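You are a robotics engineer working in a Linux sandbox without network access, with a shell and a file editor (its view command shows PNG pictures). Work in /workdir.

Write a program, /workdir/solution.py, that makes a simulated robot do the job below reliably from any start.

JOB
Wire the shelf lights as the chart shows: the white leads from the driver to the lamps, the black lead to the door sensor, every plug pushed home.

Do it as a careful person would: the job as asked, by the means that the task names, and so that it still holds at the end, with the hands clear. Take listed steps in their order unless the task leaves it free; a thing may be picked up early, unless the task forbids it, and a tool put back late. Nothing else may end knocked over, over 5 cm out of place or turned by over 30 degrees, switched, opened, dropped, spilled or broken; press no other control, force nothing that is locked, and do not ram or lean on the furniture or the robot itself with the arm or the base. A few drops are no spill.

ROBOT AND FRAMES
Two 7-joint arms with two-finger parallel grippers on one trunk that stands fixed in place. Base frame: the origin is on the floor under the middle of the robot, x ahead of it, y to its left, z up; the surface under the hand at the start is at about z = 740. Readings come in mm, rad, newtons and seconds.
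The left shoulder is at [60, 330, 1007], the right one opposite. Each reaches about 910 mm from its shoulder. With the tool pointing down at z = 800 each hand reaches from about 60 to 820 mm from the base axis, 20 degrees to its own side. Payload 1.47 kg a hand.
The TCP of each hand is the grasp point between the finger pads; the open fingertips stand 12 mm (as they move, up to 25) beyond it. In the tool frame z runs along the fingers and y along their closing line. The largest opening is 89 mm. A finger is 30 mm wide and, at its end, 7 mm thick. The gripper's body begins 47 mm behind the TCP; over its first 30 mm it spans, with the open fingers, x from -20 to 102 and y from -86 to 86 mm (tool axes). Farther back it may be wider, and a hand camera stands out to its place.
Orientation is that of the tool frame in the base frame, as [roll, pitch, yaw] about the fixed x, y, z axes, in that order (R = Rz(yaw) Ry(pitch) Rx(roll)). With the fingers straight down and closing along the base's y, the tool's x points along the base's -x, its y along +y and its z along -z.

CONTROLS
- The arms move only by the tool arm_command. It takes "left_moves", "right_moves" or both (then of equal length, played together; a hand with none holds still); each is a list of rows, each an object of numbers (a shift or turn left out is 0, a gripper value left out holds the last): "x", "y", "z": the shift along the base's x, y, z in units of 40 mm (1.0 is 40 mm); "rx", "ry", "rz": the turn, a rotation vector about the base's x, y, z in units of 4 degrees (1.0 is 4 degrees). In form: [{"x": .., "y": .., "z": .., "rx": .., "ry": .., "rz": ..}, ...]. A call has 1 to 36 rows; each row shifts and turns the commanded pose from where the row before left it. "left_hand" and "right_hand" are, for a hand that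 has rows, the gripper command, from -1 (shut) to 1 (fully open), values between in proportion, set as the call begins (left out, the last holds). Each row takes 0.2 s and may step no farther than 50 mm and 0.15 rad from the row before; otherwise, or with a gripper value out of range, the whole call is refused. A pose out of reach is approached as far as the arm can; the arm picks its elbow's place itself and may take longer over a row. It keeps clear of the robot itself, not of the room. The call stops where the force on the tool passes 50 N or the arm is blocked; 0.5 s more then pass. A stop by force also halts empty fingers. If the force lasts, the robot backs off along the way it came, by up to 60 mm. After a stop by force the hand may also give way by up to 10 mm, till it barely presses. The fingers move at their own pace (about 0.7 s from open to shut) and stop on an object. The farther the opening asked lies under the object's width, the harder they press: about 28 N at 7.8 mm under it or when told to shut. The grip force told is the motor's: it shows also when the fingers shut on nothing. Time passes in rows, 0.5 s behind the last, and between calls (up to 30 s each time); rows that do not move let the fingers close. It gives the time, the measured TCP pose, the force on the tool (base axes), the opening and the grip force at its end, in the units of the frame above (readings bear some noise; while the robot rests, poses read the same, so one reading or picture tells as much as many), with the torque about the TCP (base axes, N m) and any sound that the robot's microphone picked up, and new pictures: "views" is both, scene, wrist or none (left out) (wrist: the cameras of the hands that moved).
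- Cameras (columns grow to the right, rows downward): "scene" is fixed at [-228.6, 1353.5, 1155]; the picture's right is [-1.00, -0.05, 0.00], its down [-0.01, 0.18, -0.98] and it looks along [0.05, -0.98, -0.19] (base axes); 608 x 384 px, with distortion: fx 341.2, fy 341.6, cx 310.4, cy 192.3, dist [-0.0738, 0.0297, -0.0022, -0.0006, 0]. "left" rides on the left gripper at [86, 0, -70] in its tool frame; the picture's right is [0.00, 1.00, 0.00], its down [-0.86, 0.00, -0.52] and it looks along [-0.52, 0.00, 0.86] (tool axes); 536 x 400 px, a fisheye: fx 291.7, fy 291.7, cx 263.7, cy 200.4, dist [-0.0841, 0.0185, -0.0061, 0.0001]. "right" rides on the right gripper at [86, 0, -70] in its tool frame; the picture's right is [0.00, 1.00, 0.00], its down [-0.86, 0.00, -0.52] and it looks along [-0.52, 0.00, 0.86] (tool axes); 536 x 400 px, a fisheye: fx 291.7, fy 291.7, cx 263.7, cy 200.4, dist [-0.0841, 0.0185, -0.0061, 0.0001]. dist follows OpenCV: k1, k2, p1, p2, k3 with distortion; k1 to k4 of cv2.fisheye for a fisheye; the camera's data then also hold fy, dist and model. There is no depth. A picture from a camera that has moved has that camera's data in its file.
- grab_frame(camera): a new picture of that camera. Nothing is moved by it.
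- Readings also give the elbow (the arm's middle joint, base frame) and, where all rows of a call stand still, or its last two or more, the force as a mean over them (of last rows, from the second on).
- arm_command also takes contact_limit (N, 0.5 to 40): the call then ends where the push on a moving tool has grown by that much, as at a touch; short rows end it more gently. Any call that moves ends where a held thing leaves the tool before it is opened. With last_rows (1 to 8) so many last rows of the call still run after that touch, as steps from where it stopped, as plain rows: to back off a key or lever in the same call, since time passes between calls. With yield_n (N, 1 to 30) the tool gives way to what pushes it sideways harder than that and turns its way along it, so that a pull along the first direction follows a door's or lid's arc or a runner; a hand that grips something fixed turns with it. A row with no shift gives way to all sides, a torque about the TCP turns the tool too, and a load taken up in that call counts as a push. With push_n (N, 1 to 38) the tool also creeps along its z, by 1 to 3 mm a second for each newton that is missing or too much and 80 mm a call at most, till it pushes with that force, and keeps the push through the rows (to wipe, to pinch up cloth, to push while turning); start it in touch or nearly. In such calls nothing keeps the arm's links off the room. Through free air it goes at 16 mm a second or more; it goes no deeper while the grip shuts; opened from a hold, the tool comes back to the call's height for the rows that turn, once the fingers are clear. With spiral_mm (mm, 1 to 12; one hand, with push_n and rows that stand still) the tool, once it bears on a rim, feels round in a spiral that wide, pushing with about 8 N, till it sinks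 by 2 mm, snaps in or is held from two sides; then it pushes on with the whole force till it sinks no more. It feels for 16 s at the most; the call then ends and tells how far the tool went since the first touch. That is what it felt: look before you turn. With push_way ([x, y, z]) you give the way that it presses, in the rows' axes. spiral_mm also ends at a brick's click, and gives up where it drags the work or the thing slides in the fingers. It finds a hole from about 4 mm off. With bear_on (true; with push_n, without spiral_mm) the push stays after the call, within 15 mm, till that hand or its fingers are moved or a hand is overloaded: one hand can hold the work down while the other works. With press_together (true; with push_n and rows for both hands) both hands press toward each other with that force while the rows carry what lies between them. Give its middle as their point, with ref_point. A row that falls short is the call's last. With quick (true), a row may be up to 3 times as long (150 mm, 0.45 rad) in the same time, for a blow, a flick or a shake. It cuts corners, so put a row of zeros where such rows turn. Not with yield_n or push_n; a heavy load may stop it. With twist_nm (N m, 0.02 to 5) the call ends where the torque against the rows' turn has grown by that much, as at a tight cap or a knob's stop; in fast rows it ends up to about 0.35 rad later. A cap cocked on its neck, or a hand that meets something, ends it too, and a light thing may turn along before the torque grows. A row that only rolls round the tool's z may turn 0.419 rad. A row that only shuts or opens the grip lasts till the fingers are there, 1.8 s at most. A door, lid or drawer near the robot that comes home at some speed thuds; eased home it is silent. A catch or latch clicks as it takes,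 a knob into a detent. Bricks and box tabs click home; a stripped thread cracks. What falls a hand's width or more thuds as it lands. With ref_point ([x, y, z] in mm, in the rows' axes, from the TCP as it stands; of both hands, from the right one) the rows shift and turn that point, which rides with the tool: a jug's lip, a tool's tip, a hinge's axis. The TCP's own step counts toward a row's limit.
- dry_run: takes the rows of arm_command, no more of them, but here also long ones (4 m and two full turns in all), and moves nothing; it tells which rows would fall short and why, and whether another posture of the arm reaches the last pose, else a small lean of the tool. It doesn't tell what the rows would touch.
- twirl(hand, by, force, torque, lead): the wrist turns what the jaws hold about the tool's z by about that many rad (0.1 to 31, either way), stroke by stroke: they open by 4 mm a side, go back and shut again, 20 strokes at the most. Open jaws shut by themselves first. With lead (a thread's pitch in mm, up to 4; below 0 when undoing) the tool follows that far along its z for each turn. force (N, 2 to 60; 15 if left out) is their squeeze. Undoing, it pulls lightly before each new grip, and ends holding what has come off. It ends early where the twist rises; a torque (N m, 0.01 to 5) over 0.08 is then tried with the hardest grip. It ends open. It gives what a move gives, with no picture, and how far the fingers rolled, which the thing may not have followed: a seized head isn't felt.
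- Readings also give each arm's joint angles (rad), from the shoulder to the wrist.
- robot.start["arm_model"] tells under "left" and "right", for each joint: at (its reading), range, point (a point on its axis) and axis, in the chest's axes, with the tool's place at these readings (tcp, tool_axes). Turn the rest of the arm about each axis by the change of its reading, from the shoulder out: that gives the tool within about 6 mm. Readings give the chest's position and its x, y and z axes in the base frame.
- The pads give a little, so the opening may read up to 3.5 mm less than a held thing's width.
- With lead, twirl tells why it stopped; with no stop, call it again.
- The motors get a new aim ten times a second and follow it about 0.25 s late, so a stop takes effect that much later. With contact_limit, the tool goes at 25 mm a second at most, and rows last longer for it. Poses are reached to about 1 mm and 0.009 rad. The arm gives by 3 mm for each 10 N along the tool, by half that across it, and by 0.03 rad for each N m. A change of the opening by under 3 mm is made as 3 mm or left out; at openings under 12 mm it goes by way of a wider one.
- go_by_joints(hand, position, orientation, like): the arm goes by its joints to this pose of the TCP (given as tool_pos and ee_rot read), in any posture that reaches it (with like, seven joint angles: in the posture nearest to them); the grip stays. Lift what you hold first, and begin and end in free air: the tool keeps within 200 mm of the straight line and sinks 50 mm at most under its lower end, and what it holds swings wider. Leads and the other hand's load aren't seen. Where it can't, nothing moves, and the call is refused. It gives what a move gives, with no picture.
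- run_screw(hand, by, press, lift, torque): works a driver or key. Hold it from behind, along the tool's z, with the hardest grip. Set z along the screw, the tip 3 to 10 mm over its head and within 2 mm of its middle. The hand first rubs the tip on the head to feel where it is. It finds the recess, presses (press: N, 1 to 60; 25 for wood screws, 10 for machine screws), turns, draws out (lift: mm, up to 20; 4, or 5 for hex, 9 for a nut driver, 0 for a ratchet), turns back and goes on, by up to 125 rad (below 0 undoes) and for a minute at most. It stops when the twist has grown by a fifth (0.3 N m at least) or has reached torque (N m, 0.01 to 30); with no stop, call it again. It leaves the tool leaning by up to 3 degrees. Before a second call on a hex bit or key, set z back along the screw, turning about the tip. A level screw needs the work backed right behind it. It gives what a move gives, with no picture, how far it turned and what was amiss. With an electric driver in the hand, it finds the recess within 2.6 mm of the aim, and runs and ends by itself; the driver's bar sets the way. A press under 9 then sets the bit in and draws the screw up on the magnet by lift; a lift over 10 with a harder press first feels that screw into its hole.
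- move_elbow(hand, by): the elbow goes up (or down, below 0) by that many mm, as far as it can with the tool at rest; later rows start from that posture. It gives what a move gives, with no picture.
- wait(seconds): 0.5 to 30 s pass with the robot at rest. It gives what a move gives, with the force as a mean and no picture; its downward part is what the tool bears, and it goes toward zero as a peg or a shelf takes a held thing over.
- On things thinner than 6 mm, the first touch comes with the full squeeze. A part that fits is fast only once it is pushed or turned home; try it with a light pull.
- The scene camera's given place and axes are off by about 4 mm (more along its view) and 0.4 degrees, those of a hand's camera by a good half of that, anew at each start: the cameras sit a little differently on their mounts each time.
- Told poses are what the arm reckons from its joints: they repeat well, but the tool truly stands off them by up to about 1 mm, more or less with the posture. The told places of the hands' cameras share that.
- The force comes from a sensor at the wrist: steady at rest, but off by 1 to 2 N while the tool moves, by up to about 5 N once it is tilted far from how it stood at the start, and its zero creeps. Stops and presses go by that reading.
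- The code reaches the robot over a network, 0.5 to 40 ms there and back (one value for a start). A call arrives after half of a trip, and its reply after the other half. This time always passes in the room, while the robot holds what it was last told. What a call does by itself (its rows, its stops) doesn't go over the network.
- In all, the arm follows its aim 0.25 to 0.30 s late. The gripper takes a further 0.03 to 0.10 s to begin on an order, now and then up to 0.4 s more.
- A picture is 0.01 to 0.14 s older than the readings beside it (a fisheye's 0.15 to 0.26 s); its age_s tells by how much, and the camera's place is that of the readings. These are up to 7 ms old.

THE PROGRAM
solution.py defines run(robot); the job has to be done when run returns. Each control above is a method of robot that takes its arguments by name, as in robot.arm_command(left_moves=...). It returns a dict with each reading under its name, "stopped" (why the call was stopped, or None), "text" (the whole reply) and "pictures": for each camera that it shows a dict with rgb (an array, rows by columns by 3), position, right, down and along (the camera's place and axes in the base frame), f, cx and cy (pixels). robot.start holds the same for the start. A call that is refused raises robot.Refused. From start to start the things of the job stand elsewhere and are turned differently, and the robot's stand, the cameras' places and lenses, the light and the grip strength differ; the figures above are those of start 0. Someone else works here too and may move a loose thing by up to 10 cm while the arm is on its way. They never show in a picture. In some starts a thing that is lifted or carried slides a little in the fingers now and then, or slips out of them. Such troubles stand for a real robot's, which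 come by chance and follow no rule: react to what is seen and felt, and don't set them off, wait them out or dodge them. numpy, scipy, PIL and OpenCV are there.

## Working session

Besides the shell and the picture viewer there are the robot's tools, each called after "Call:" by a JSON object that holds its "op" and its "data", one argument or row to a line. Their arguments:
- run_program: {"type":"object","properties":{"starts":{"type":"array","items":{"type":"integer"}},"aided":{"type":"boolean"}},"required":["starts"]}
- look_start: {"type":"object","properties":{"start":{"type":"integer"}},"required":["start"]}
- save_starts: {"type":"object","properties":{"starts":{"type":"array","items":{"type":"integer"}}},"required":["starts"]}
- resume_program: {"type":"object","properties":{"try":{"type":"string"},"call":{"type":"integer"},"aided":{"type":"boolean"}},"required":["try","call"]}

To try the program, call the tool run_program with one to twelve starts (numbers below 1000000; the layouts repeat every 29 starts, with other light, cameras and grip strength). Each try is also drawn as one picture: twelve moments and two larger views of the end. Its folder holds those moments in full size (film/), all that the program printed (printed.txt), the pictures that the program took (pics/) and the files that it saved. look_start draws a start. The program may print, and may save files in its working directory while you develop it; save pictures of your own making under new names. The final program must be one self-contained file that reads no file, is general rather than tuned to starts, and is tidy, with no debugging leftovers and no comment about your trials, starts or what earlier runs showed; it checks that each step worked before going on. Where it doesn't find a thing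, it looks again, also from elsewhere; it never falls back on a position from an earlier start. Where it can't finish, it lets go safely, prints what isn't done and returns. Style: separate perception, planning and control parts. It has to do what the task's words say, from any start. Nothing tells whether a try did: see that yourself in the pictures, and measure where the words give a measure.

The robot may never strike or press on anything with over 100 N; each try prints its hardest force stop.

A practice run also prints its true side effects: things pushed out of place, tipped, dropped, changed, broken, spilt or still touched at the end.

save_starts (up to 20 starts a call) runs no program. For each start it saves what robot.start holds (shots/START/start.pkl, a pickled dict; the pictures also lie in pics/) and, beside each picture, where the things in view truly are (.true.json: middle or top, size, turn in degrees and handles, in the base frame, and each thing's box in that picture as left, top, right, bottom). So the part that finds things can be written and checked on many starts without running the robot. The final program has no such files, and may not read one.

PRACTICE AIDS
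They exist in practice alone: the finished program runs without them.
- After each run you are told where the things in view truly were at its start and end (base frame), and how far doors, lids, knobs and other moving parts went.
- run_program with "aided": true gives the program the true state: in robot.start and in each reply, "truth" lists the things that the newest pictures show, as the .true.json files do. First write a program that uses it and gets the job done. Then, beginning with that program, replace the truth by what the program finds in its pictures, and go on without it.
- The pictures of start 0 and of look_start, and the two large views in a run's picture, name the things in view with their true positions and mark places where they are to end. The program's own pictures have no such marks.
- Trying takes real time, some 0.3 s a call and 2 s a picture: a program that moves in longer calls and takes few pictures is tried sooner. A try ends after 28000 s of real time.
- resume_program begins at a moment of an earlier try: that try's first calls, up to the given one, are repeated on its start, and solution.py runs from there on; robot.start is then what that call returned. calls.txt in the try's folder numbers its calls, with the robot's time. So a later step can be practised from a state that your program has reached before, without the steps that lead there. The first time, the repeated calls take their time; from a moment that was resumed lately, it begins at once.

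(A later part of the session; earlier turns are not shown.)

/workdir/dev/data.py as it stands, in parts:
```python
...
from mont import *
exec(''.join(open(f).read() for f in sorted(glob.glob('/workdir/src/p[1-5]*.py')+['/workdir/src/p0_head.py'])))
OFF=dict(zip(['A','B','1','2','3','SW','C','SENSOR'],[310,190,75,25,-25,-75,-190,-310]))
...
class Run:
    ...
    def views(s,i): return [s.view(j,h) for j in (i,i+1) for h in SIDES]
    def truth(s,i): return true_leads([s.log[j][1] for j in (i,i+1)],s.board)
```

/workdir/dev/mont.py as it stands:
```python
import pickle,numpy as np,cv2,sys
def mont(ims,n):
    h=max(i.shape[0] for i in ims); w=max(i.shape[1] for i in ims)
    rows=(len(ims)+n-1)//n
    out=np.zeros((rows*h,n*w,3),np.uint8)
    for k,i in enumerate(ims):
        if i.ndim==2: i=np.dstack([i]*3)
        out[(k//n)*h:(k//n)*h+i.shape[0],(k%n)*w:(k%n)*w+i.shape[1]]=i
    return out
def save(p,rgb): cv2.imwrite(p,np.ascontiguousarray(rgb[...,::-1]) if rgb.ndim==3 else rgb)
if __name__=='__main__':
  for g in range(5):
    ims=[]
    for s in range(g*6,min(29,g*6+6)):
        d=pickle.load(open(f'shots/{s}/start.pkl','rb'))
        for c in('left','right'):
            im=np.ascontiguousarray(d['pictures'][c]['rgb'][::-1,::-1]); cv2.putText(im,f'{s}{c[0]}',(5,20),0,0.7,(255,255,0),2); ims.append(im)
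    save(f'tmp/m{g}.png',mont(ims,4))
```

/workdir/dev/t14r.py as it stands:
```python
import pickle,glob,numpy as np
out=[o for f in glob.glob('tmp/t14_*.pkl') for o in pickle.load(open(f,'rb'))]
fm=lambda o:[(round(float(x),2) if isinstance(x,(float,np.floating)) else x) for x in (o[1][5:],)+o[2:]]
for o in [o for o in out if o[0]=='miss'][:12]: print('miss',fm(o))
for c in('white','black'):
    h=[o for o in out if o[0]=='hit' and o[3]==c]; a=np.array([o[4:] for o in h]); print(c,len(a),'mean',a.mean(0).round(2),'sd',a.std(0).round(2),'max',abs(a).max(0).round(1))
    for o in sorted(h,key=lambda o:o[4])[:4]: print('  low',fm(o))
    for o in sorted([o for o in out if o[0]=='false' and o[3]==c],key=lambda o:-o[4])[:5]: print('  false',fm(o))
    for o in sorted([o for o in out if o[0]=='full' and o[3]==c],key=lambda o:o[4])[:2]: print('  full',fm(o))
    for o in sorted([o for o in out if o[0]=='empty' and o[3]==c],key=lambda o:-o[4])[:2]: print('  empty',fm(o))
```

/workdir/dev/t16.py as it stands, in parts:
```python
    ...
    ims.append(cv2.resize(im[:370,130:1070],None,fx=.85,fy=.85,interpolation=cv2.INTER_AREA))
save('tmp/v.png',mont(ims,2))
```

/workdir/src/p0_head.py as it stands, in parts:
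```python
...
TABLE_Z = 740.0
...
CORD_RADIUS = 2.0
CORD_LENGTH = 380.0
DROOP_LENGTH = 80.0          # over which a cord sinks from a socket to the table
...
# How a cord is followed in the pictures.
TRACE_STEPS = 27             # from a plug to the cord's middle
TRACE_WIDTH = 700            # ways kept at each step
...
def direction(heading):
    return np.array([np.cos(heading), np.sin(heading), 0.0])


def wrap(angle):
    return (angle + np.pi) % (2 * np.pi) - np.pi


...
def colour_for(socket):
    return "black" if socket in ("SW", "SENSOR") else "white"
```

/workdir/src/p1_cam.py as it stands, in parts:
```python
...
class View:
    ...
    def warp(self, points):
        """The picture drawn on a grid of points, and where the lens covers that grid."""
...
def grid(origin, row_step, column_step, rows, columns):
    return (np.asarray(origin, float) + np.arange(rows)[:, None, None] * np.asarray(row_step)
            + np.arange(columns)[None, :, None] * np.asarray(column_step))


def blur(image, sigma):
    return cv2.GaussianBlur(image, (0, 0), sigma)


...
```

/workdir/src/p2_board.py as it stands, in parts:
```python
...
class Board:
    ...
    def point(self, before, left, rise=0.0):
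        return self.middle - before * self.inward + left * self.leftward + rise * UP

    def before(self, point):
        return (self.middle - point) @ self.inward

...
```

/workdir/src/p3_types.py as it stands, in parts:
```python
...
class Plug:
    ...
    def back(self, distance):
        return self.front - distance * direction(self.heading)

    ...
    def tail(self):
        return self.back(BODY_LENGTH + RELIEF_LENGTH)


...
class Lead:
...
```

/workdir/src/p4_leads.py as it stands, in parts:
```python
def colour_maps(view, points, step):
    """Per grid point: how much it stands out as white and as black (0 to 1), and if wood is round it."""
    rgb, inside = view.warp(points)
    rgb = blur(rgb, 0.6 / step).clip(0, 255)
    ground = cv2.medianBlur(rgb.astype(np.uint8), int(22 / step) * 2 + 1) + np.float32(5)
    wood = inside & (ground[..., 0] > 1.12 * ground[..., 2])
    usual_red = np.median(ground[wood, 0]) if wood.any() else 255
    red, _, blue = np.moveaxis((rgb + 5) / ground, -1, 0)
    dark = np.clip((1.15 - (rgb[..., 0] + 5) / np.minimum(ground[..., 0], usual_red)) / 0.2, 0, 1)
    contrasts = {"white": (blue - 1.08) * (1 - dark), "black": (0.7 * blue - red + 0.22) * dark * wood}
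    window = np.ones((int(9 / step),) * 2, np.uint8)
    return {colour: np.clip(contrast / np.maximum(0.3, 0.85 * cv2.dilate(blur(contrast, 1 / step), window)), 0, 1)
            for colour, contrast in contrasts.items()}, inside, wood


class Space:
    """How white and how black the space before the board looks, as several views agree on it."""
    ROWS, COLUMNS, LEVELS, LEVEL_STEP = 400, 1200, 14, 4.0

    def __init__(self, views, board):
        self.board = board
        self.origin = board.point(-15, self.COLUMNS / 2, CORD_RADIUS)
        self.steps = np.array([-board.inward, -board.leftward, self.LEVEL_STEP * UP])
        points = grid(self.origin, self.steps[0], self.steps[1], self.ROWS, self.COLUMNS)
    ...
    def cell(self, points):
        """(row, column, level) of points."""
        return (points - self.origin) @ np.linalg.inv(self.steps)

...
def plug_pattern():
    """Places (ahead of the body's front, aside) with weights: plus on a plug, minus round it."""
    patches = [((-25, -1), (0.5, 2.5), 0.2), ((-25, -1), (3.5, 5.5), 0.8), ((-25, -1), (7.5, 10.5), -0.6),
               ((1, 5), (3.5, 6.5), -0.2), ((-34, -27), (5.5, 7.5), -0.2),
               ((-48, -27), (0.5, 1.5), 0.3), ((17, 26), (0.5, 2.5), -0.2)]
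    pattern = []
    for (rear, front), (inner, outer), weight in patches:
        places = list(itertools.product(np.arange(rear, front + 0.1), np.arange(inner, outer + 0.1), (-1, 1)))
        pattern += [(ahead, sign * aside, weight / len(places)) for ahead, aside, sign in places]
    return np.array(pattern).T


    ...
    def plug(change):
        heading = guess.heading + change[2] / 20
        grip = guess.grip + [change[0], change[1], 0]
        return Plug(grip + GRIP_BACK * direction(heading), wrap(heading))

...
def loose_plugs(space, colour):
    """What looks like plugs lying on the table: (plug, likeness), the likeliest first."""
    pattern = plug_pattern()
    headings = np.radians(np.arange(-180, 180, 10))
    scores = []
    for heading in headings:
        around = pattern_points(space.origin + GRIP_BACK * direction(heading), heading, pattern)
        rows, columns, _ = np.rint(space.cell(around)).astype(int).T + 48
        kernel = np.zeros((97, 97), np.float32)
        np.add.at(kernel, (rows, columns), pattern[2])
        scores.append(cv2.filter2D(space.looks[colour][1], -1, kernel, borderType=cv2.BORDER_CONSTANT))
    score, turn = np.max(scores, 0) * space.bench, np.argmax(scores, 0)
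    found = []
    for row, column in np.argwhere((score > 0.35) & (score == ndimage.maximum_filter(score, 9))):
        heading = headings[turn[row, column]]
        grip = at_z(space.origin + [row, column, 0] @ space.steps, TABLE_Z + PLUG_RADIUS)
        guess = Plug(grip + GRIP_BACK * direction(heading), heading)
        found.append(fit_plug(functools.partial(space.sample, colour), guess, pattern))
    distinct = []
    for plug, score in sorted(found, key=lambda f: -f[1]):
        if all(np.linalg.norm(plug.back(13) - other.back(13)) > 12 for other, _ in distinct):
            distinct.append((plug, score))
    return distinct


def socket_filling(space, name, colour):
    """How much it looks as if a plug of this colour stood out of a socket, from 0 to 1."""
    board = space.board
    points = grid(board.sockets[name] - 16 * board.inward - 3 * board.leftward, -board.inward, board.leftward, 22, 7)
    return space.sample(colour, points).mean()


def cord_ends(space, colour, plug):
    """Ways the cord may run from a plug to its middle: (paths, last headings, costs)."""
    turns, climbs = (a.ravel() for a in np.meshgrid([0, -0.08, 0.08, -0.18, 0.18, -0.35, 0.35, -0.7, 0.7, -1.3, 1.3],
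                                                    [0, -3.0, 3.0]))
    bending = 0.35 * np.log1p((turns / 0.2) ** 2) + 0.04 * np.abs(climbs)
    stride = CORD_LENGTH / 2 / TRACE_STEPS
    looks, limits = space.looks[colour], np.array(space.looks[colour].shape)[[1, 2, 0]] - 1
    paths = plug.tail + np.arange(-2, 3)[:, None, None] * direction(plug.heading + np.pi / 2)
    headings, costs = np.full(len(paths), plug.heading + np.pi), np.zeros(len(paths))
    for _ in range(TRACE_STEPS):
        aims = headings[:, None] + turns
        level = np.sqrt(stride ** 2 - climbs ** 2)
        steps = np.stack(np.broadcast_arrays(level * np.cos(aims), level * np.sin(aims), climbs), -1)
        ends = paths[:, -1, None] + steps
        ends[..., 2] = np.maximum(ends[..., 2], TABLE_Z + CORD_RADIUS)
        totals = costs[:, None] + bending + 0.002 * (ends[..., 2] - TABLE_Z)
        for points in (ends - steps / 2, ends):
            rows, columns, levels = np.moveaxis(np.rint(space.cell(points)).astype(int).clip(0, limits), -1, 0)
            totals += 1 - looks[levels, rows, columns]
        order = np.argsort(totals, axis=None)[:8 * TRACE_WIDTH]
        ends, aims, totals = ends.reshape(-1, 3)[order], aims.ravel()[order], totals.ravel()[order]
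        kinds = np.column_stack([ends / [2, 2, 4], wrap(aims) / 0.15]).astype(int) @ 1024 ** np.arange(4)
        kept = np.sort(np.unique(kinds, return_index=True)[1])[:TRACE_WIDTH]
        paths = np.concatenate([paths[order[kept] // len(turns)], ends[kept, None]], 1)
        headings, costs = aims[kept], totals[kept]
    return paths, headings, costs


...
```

```bash
cd /workdir; python - <<'EOF'
s=open('/workdir/src/p4_leads.py').read()
a=s.index('    usual_red ='); b=s.index('class Space')
s=s[:a]+'''    usual_blue = np.median(ground[wood, 2]) if wood.any() else 255
    red, _, blue = np.moveaxis((rgb + 5) / ground, -1, 0)
    lighter = (rgb[..., 2] + 5) / np.maximum(ground[..., 2], 0.85 * usual_blue) - 1.08
    greyer = np.log(blue / red) + 0.6 * np.maximum(1 - red, 0) - 0.08
    glare = cv2.dilate(np.clip((rgb[..., 2] / usual_blue - 1.25) / 0.25, 0, 1), np.ones((int(3 / step),) * 2))
    window = np.ones((int(9 / step),) * 2)
    maps = {colour: np.clip(contrast / np.maximum(least, 0.9 * cv2.dilate(blur(contrast, 1 / step), window)), 0, 1)
            for colour, contrast, least in (("white", lighter, 0.45), ("black", greyer * wood * (1 - glare), 0.24))}
    return maps, inside, wood


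'''+s[b:]
a=s.index('    patches = '); b=s.index('    pattern = []')
s=s[:a]+'''    patches = [((-25.5, -0.5), (0.5, 2.5), 0.2), ((-48, -27), (0.5, 1.5), 0.3),
               ((-25.5, -21.5), (4.5, 5.5), 0.3), ((-20.5, -5.5), (3.5, 5.5), 0.3), ((-4.5, -0.5), (3.5, 5.5), 0.2),
               ((-25.5, -0.5), (7.5, 10.5), -0.6), ((0.5, 4.5), (3.5, 5.5), -0.2), ((-30.5, -26.5), (4.5, 6.5), -0.3),
               ((17, 26), (0.5, 2.5), -0.15)]
'''+s[b:]
s=s.replace('''        if all(np.linalg.norm(plug.back(13) - other.back(13)) > 12 for other, _ in distinct):
''','''        if all(np.linalg.norm(plug.back(13) - other.back(d)) > 9 for other, _ in distinct for d in (0, 13, 26)):
''')
s=s.replace('''    score, turn = np.max(scores, 0) * space.bench, np.argmax(scores, 0)
''','''    score, turn = np.max(scores, 0) * space.bench, np.argmax(scores, 0)
    score[:int(space.cell(space.board.point(8, 0))[0])] = 0
''')
a=s.index('def cord_ends'); 
s=s[:a]+'''def bend_cost(turn):
    """Cords bow gently; a kink is rare."""
    return 2.5 * np.log1p((turn / 0.42) ** 2)


def cord_halves(space, colour, plug):
    """Ways the cord may run from a plug to its middle: (paths, last headings, costs)."""
    turns = np.array([0.0, 0.07, 0.15, 0.25, 0.4, 0.7, 1.3])
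    turns, climbs = (a.ravel() for a in np.meshgrid(np.append(turns, -turns[1:]), [0, -1.5, 1.5, -3.5, 3.5]))
    shape_cost = bend_cost(turns) + 0.05 * np.abs(climbs)
    stride = CORD_LENGTH / 2 / TRACE_STEPS
    level = np.sqrt(stride ** 2 - climbs ** 2)
    looks, limits = space.looks[colour], np.array(space.looks[colour].shape)[[1, 2, 0]] - 1
    floor = TABLE_Z + CORD_RADIUS
    paths = plug.tail + np.arange(-2, 3)[:, None, None] * direction(plug.heading + np.pi / 2)
    headings, costs = np.full(len(paths), plug.heading + np.pi), np.zeros(len(paths))
    for count in range(TRACE_STEPS):
        aims = headings[:, None] + turns
        steps = np.stack(np.broadcast_arrays(level * np.cos(aims), level * np.sin(aims), climbs), -1)
        ends = paths[:, -1, None] + steps
        likely_top = floor + 2 + (plug.tail[2] - floor) * np.exp(-(count * stride / (1.6 * DROOP_LENGTH)) ** 2)
        totals = (costs[:, None] + shape_cost + 0.02 * np.maximum(ends[..., 2] - likely_top, 0)
                  + 2 * np.maximum(floor - 1 - ends[..., 2], 0))
        for points in (ends - steps / 2, ends):
            rows, columns, levels = np.moveaxis(np.rint(space.cell(points)).astype(int).clip(0, limits), -1, 0)
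            totals += 1 - looks[levels, rows, columns]
        order = np.argsort(totals, axis=None)[:20 * TRACE_WIDTH]
        ends, aims, totals = ends.reshape(-1, 3)[order], aims.ravel()[order], totals.ravel()[order]
        kinds = np.column_stack([ends / [2, 2, 4], wrap(aims) / 0.15]).astype(int) @ 1024 ** np.arange(4)
        kept = np.sort(np.unique(kinds, return_index=True)[1])[:TRACE_WIDTH]
        paths = np.concatenate([paths[order[kept] // len(turns)], ends[kept, None]], 1)
        headings, costs = aims[kept], totals[kept]
    return paths, headings, costs


def join_halves(first, second):
    """The best whole cord out of the ways from two plugs, and its cost."""
    (paths_a, headings_a, costs_a), (paths_b, headings_b, costs_b) = first, second
    gap = paths_b[None, :, -1] - paths_a[:, None, -1]
    along = gap[..., 0] * np.cos(headings_a)[:, None] + gap[..., 1] * np.sin(headings_a)[:, None]
    aside = np.sqrt(np.maximum((gap ** 2).sum(-1) - along ** 2, 0))
    turn = wrap(headings_a[:, None] + np.pi - headings_b)
    costs = costs_a[:, None] + costs_b + 0.4 * np.maximum(np.abs(along) - 5, 0) + 0.4 * aside + bend_cost(turn)
    a, b = np.unravel_index(costs.argmin(), costs.shape)
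    return np.vstack([paths_a[a], paths_b[b, ::-1]]), costs[a, b]


def pairings(items, count):
    """All ways to take so many pairs out of the items."""
    if count == 0:
        yield []
        return
    for first, second in itertools.combinations(range(len(items)), 2):
        for rest in pairings(items[first + 1:second] + items[second + 1:], count - 1):
            yield [(items[first], items[second])] + rest


'''
open('/workdir/src/p4_leads.py','w').write(s)
s=open('/workdir/src/p0_head.py').read()
s=s.replace('CORD_LENGTH = 380.0','CORD_LENGTH = 404.0').replace('TRACE_STEPS = 27 ','TRACE_STEPS = 25 ')
open('/workdir/src/p0_head.py','w').write(s)
EOF
rm -f tmp/t14_*; export OMP_NUM_THREADS=1; ls -d runs/011* | xargs -P2 -n6 python dev/t14.py | tail -1; python dev/t14r.py
cat > dev/t18.py <<'EOF'
exec(open('dev/data.py').read())
for path in sys.argv[1:]:
    R=Run(path); b=R.board; o=[]; gaps=[]
    for i in R.surveys[:9]:
        sp=Space(R.views(i),b); T=R.truth(i)
        P=[(n,p) for n,(cc,ps) in enumerate(T) if cc=='white' for p in ps]
        if len(P)!=6: continue
        E=[cord_halves(sp,'white',p) for _,p in P]
        J={(x,y):join_halves(E[x],E[y]) for x,y in itertools.combinations(range(6),2)}
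        tr=[k for k in J if P[k[0]][0]==P[k[1]][0]]
        for k in tr: cord=J[k][0]; gaps.append((cord[TRACE_STEPS+1]-cord[TRACE_STEPS])@(cord[TRACE_STEPS]-cord[TRACE_STEPS-1])/8)
        c=sum(J[k][1] for k in tr); w=min(sum(J[k][1] for k in m) for m in pairings(list(range(6)),3) if m!=tr)
        o.append(f'{max(J[k][1] for k in tr):.0f}+{min(w-c,99):.0f}')
    print(path[9:],*o,'gap',np.mean(gaps).round(1),np.std(gaps).round(1),flush=True)
EOF
ls -d runs/011* | xargs -P2 -n6 python dev/t18.py
```

```text
runs/011_start9 0.8563902378082275 2.6208059787750244
miss ['011_start6', 18, 'white', array([359., -28., 746.]), 24, 9.78, 20.26]
white 285 mean [ 0.88  0.64  0.41 -0.08] sd [0.08 1.06 0.99 0.57] max [1.  3.7 2.5 2.7]
  low ['011_start6', 6, 'white', 0.58, 0.11, -1.45, -2.69]
  low ['011_start6', 54, 'white', 0.62, 2.54, -1.67, -0.16]
  low ['011_start12', 102, 'white', 0.62, -0.43, 1.43, -2.31]
  low ['011_start12', 114, 'white', 0.63, -0.43, 1.63, -0.55]
  false ['011_start7', 42, 'white', 0.57, 203.52, -47.16, 142.51]
  false ['011_start1', 6, 'white', 0.56, 289.6, 116.22, -170.06]
  false ['011_start6', 18, 'white', 0.55, 131.22, -27.25, 20.26]
  false ['011_start7', 6, 'white', 0.54, 270.27, -12.9, 78.1]
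  false ['011_start21', 42, 'white', 0.53, 209.74, 199.94, -51.09]
  full ['011_start6', 78, 'white', 0.66, '1']
  full ['011_start6', 78, 'white', 0.67, '3']
  empty ['011_start11', 90, 'white', 0.09, '1']
  empty ['011_start11', 114, 'white', 0.09, '1']
black 202 mean [ 0.83  0.47  0.22 -0.41] sd [0.05 1.26 1.21 0.75] max [0.9 3.8 2.4 3.5]
  low ['011_start1', 42, 'black', 0.7, 0.7, 1.82, 0.14]
  low ['011_start1', 30, 'black', 0.7, 0.54, 1.67, 0.1]
  low ['011_start16', 42, 'black', 0.71, 1.91, -0.72, -1.19]
  low ['011_start16', 78, 'black', 0.71, 2.01, -0.63, -0.92]
  false ['011_start16', 54, 'black', 0.74, 330.84, -305.72, -173.56]
  false ['011_start16', 6, 'black', 0.68, 332.82, -305.83, -174.46]
  false ['011_start20', 102, 'black', 0.68, 332.5, 226.5, -179.99]
  false ['011_start16', 90, 'black', 0.66, 304.57, -302.64, 9.78]
  false ['011_start20', 78, 'black', 0.66, 332.79, 226.41, -174.55]
  full ['011_start20', 114, 'black', 0.42, 'SENSOR']
  full ['011_start20', 90, 'black', 0.43, 'SENSOR']
  empty ['011_start7', 54, 'black', 0.01, 'SW']
  empty ['011_start7', 18, 'black', 0.01, 'SW']
start20 18+99 17+99 20+99 20+99 21+76 21+99 21+63 21+63 21+64 gap 8.8 4.0
start1 12+54 19+99 18+99 20+99 22+99 21+89 18+65 17+66 20+65 gap 7.8 4.1
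start10 18+48 17+50 18+19 19+44 21+28 21+30 49+26 48+26 49+27 gap 0.7 18.7
start21 13+97 16+99 17+99 17+99 17+99 19+99 18+66 17+66 19+67 gap 6.9 2.5
start5 31+19 28+18 23+99 23+99 27+99 19+99 20+67 23+66 23+67 gap 9.2 2.8
start11 27+99 26+99 27+99 28+99 48+-7 60+95 60+90 60+88 61+92 gap 10.3 5.8
start12 20+30 27+59 29+58 30+57 135+-8 144+-21 170+-16 171+-16 170+-16 gap 6.9 8.9
start6 26+99 36+99 32+99 33+99 30+99 26+76 30+49 30+49 29+49 gap 9.9 3.1
start7 15+76 18+99 18+99 23+99 24+40 23+40 23+40 24+40 23+44 gap 11.4 2.8
start16 17+99 16+99 19+99 17+99 18+63 17+99 19+67 19+68 20+66 gap 7.9 2.7
start2 26+99 25+99 24+99 23+99 21+99 21+99 21+59 22+59 22+59 gap 11.5 2.6
start9 14+11 19+3 21+3 20+45 24+38 25+33 24+38 24+40 25+34 gap 8.8 2.1
```

```bash
cd /workdir; python - <<'EOF'
s=open('/workdir/src/p4_leads.py').read()
s=s.replace('''    usual_blue = np.median(ground[wood, 2]) if wood.any() else 255
''','''    usual_red, _, usual_blue = np.median(ground[wood], 0) if wood.any() else (255, 255, 255)
    wood &= ground[..., 0] > 0.4 * usual_red
''')
open('/workdir/src/p4_leads.py','w').write(s)
EOF
sed -i 's/CORD_LENGTH = 404.0/CORD_LENGTH = 412.0/' src/p0_head.py
cat > dev/t19.py <<'EOF'
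exec(open('dev/data.py').read())
ims=[]
for a in sys.argv[1:]:
    path,k=a.split(':'); R=Run('runs/'+path); b=R.board; i=R.surveys[int(k)]
    sp=Space(R.views(i),b); T=R.truth(i)
    base=(np.dstack([sp.looks['white'][:4].max(0)*.5+sp.looks['white'].max(0)*.5]*2+[sp.looks['black'].max(0)])*200).clip(0,255).astype(np.uint8)
    P=[(n,p) for n,(cc,ps) in enumerate(T) if cc=='white' for p in ps]
    E=[cord_halves(sp,'white',p) for _,p in P]
    J={(x,y):join_halves(E[x],E[y]) for x,y in itertools.combinations(range(6),2)}
    tr=[k for k in J if P[k[0]][0]==P[k[1]][0]]
    w=min((m for m in pairings(list(range(6)),3) if m!=tr),key=lambda m:sum(J[k][1] for k in m))
    ctr=int(np.mean([sp.cell(J[k][0])[:,1].mean() for k in w if k not in tr]))
    v=min(R.views(i),key=lambda v:abs(sp.cell(v.position)[1]-ctr))
    ims.append(v.warp(grid(sp.origin,sp.steps[0],sp.steps[1],400,1200))[0].clip(0,255).astype(np.uint8)[:340,ctr-250:ctr+250])
    for m in (tr,w):
        im=base.copy()
        for k,col in zip(m,((255,0,0),(0,255,255),(255,0,255))):
            for q in J[k][0]: r,cl,l=sp.cell(q); cv2.circle(im,(int(cl),int(r)),2,col,-1)
        im=np.ascontiguousarray(im[:340,ctr-250:ctr+250]); cv2.putText(im,a+' '+' '.join('%.0f'%J[k][1] for k in m),(5,330),0,0.6,(255,255,255),1); ims.append(im)
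save('tmp/v.png',mont(ims,3))
EOF
python dev/t19.py 011_start9:1 011_start10:6 011_start5:1 011_start11:4
```

```text
(no output)
```

View /workdir/tmp/v.png

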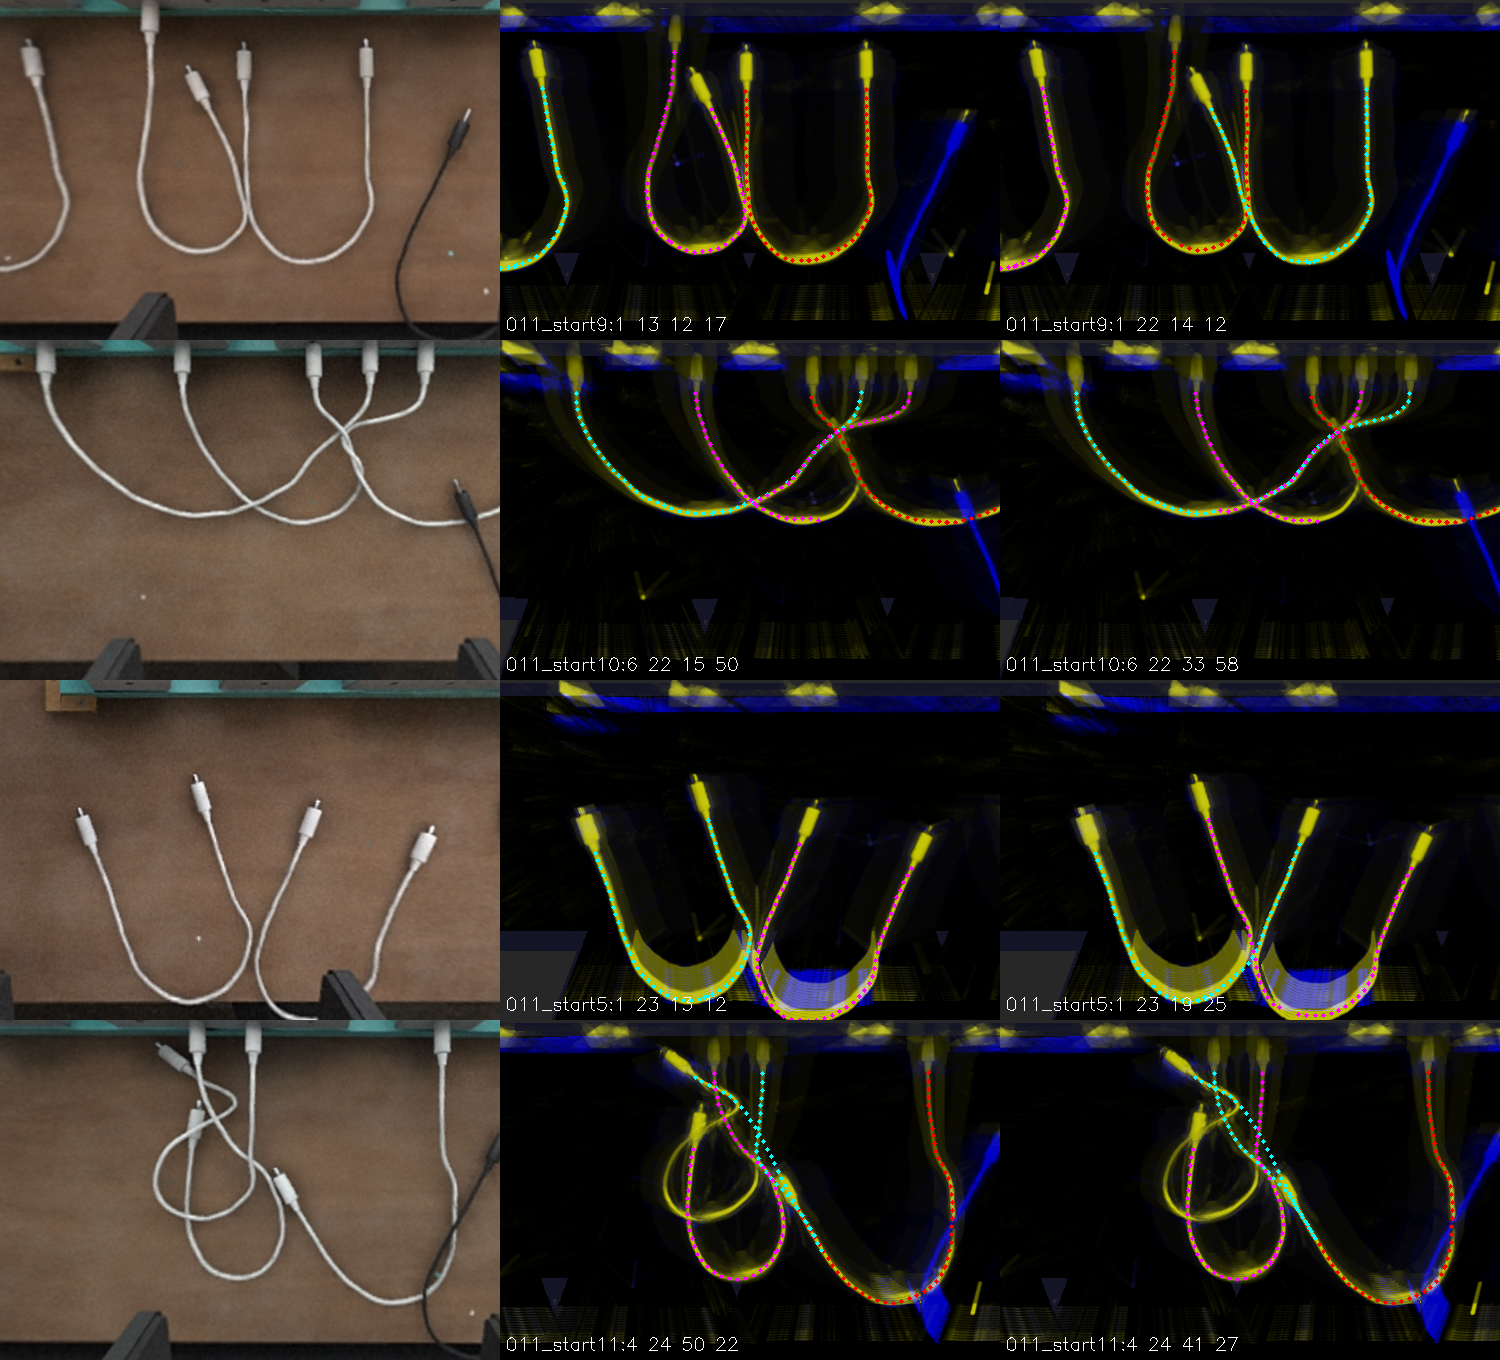

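```bash
cd /workdir; python - <<'EOF'
s=open('/workdir/src/p4_leads.py').read()
a=s.index('        for points in (ends - steps / 2, ends):'); b=s.index('def join_halves')
s=s[:a]+'''        cells = np.rint(space.cell(np.stack([ends - steps / 2, ends]))).astype(int).clip(0, limits)
        missing = (1 - looks[cells[..., 2], cells[..., 0], cells[..., 1]]).sum(0)
        ends, aims, totals = ends.reshape(-1, 3), aims.ravel(), (totals + missing).ravel()
        kept = most_promising(np.column_stack([ends, wrap(aims)]), totals + 4 * missing.ravel())
        paths = np.concatenate([paths[kept // len(turns)], ends[kept, None]], 1)
        headings, costs = aims[kept], totals[kept]
    return paths, headings, costs


'''+s[b:]
s=s.replace('''def cord_halves(''','''def most_promising(states, costs):
    """Which of the ways (x, y, z, heading) to follow on: cheap ones, but not all alike."""
    def kinds(chosen, sizes):
        return np.floor(states[chosen] / sizes).astype(int) @ 1024 ** np.arange(4)

    chosen = np.argsort(costs)[:20 * TRACE_WIDTH]
    chosen = chosen[np.sort(np.unique(kinds(chosen, (2, 2, 4, 0.15)), return_index=True)[1])]
    groups = kinds(chosen, (12, 12, 24, 0.6))
    order = np.argsort(groups, kind="stable")
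    rank = np.arange(len(order)) - np.searchsorted(groups[order], groups[order])
    return chosen[order][np.argsort(costs[chosen[order]] + 0.3 * rank)[:TRACE_WIDTH]]


def cord_halves(''')
s+='''def novelty(plugs, earlier):
    """A cost for a pair of plugs that lies unlike any lead that was there before."""
    if not earlier:
        return 6 * abs(wrap(plugs[0].heading - plugs[1].heading))
    return min(sum(0.12 * min(np.linalg.norm(plug.grip - old.grip), 60) for plug, old in zip(pair, lead.plugs))
               for lead in earlier for pair in (plugs, plugs[::-1]))


def find_leads(space, colour, count, earlier):
    """The leads of a colour, or None if they can't all be made out."""
    board = space.board
    seated = [(Plug(place, board.heading, name), 2.0) for name, place in board.sockets.items()
              if colour_for(name) == colour and socket_filling(space, name, colour) > 0.25]
    found = (seated + [f for f in loose_plugs(space, colour) if f[1] > 0.42])[:2 * count + 2]
    halves = [cord_halves(space, colour, plug) for plug, _ in found]
    leads, costs = {}, {}
    for a, b in itertools.combinations(range(len(found)), 2):
        plugs = [found[a][0], found[b][0]]
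        cord, cost = join_halves(halves[a], halves[b])
        leads[a, b] = Lead(colour, plugs, cord)
        costs[a, b] = min(cost, 90) + novelty(plugs, earlier) - 150 * (found[a][1] + found[b][1])
    best = min(pairings(list(range(len(found))), count), key=lambda pairs: sum(map(costs.get, pairs)), default=None)
    return best and [leads[pair] for pair in best]


'''
open('/workdir/src/p4_leads.py','w').write(s)
EOF
export OMP_NUM_THREADS=1; time (ls -d runs/011* | xargs -P2 -n6 python dev/t18.py)
```

```text
start20 17+99 15+99 17+99 16+99 17+14 18+21 18+12 18+11 17+12 gap 2.7 3.5
start1 12+52 16+99 15+99 17+99 20+12 17+11 16+12 15+9 17+11 gap 1.5 3.8
start10 17+47 15+49 16+9 18+48 19+30 19+32 50+7 50+8 51+10 gap -6.1 19.6
start21 13+87 16+99 17+99 16+99 17+99 16+13 16+10 15+11 17+10 gap 0.6 2.4
start5 31+20 23+20 21+99 21+99 25+99 16+17 18+11 19+11 19+11 gap 2.1 2.4
start11 26+61 24+57 24+58 25+99 39+8 38+22 37+24 40+22 40+22 gap 2.2 2.2
start12 18+36 23+33 25+58 26+17 79+-8 90+-23 77+-19 78+-22 77+-18 gap 5.8 6.2
start6 26+99 36+99 29+99 32+99 25+99 23+13 27+10 28+12 25+10 gap 3.2 2.5
start7 12+82 14+79 14+77 20+88 19+30 20+11 20+12 20+10 20+10 gap 4.4 2.8
start16 16+99 14+99 17+99 15+99 15+24 14+16 16+11 16+11 17+11 gap 1.3 3.0
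start2 22+99 21+99 21+99 21+99 18+99 16+24 19+11 17+12 18+9 gap 4.2 2.3
start9 12+12 17+5 18+5 18+51 22+36 23+34 22+35 22+36 23+37 gap 2.3 2.1
real	2m22.176s
user	4m13.393s
sys	0m23.313s
```

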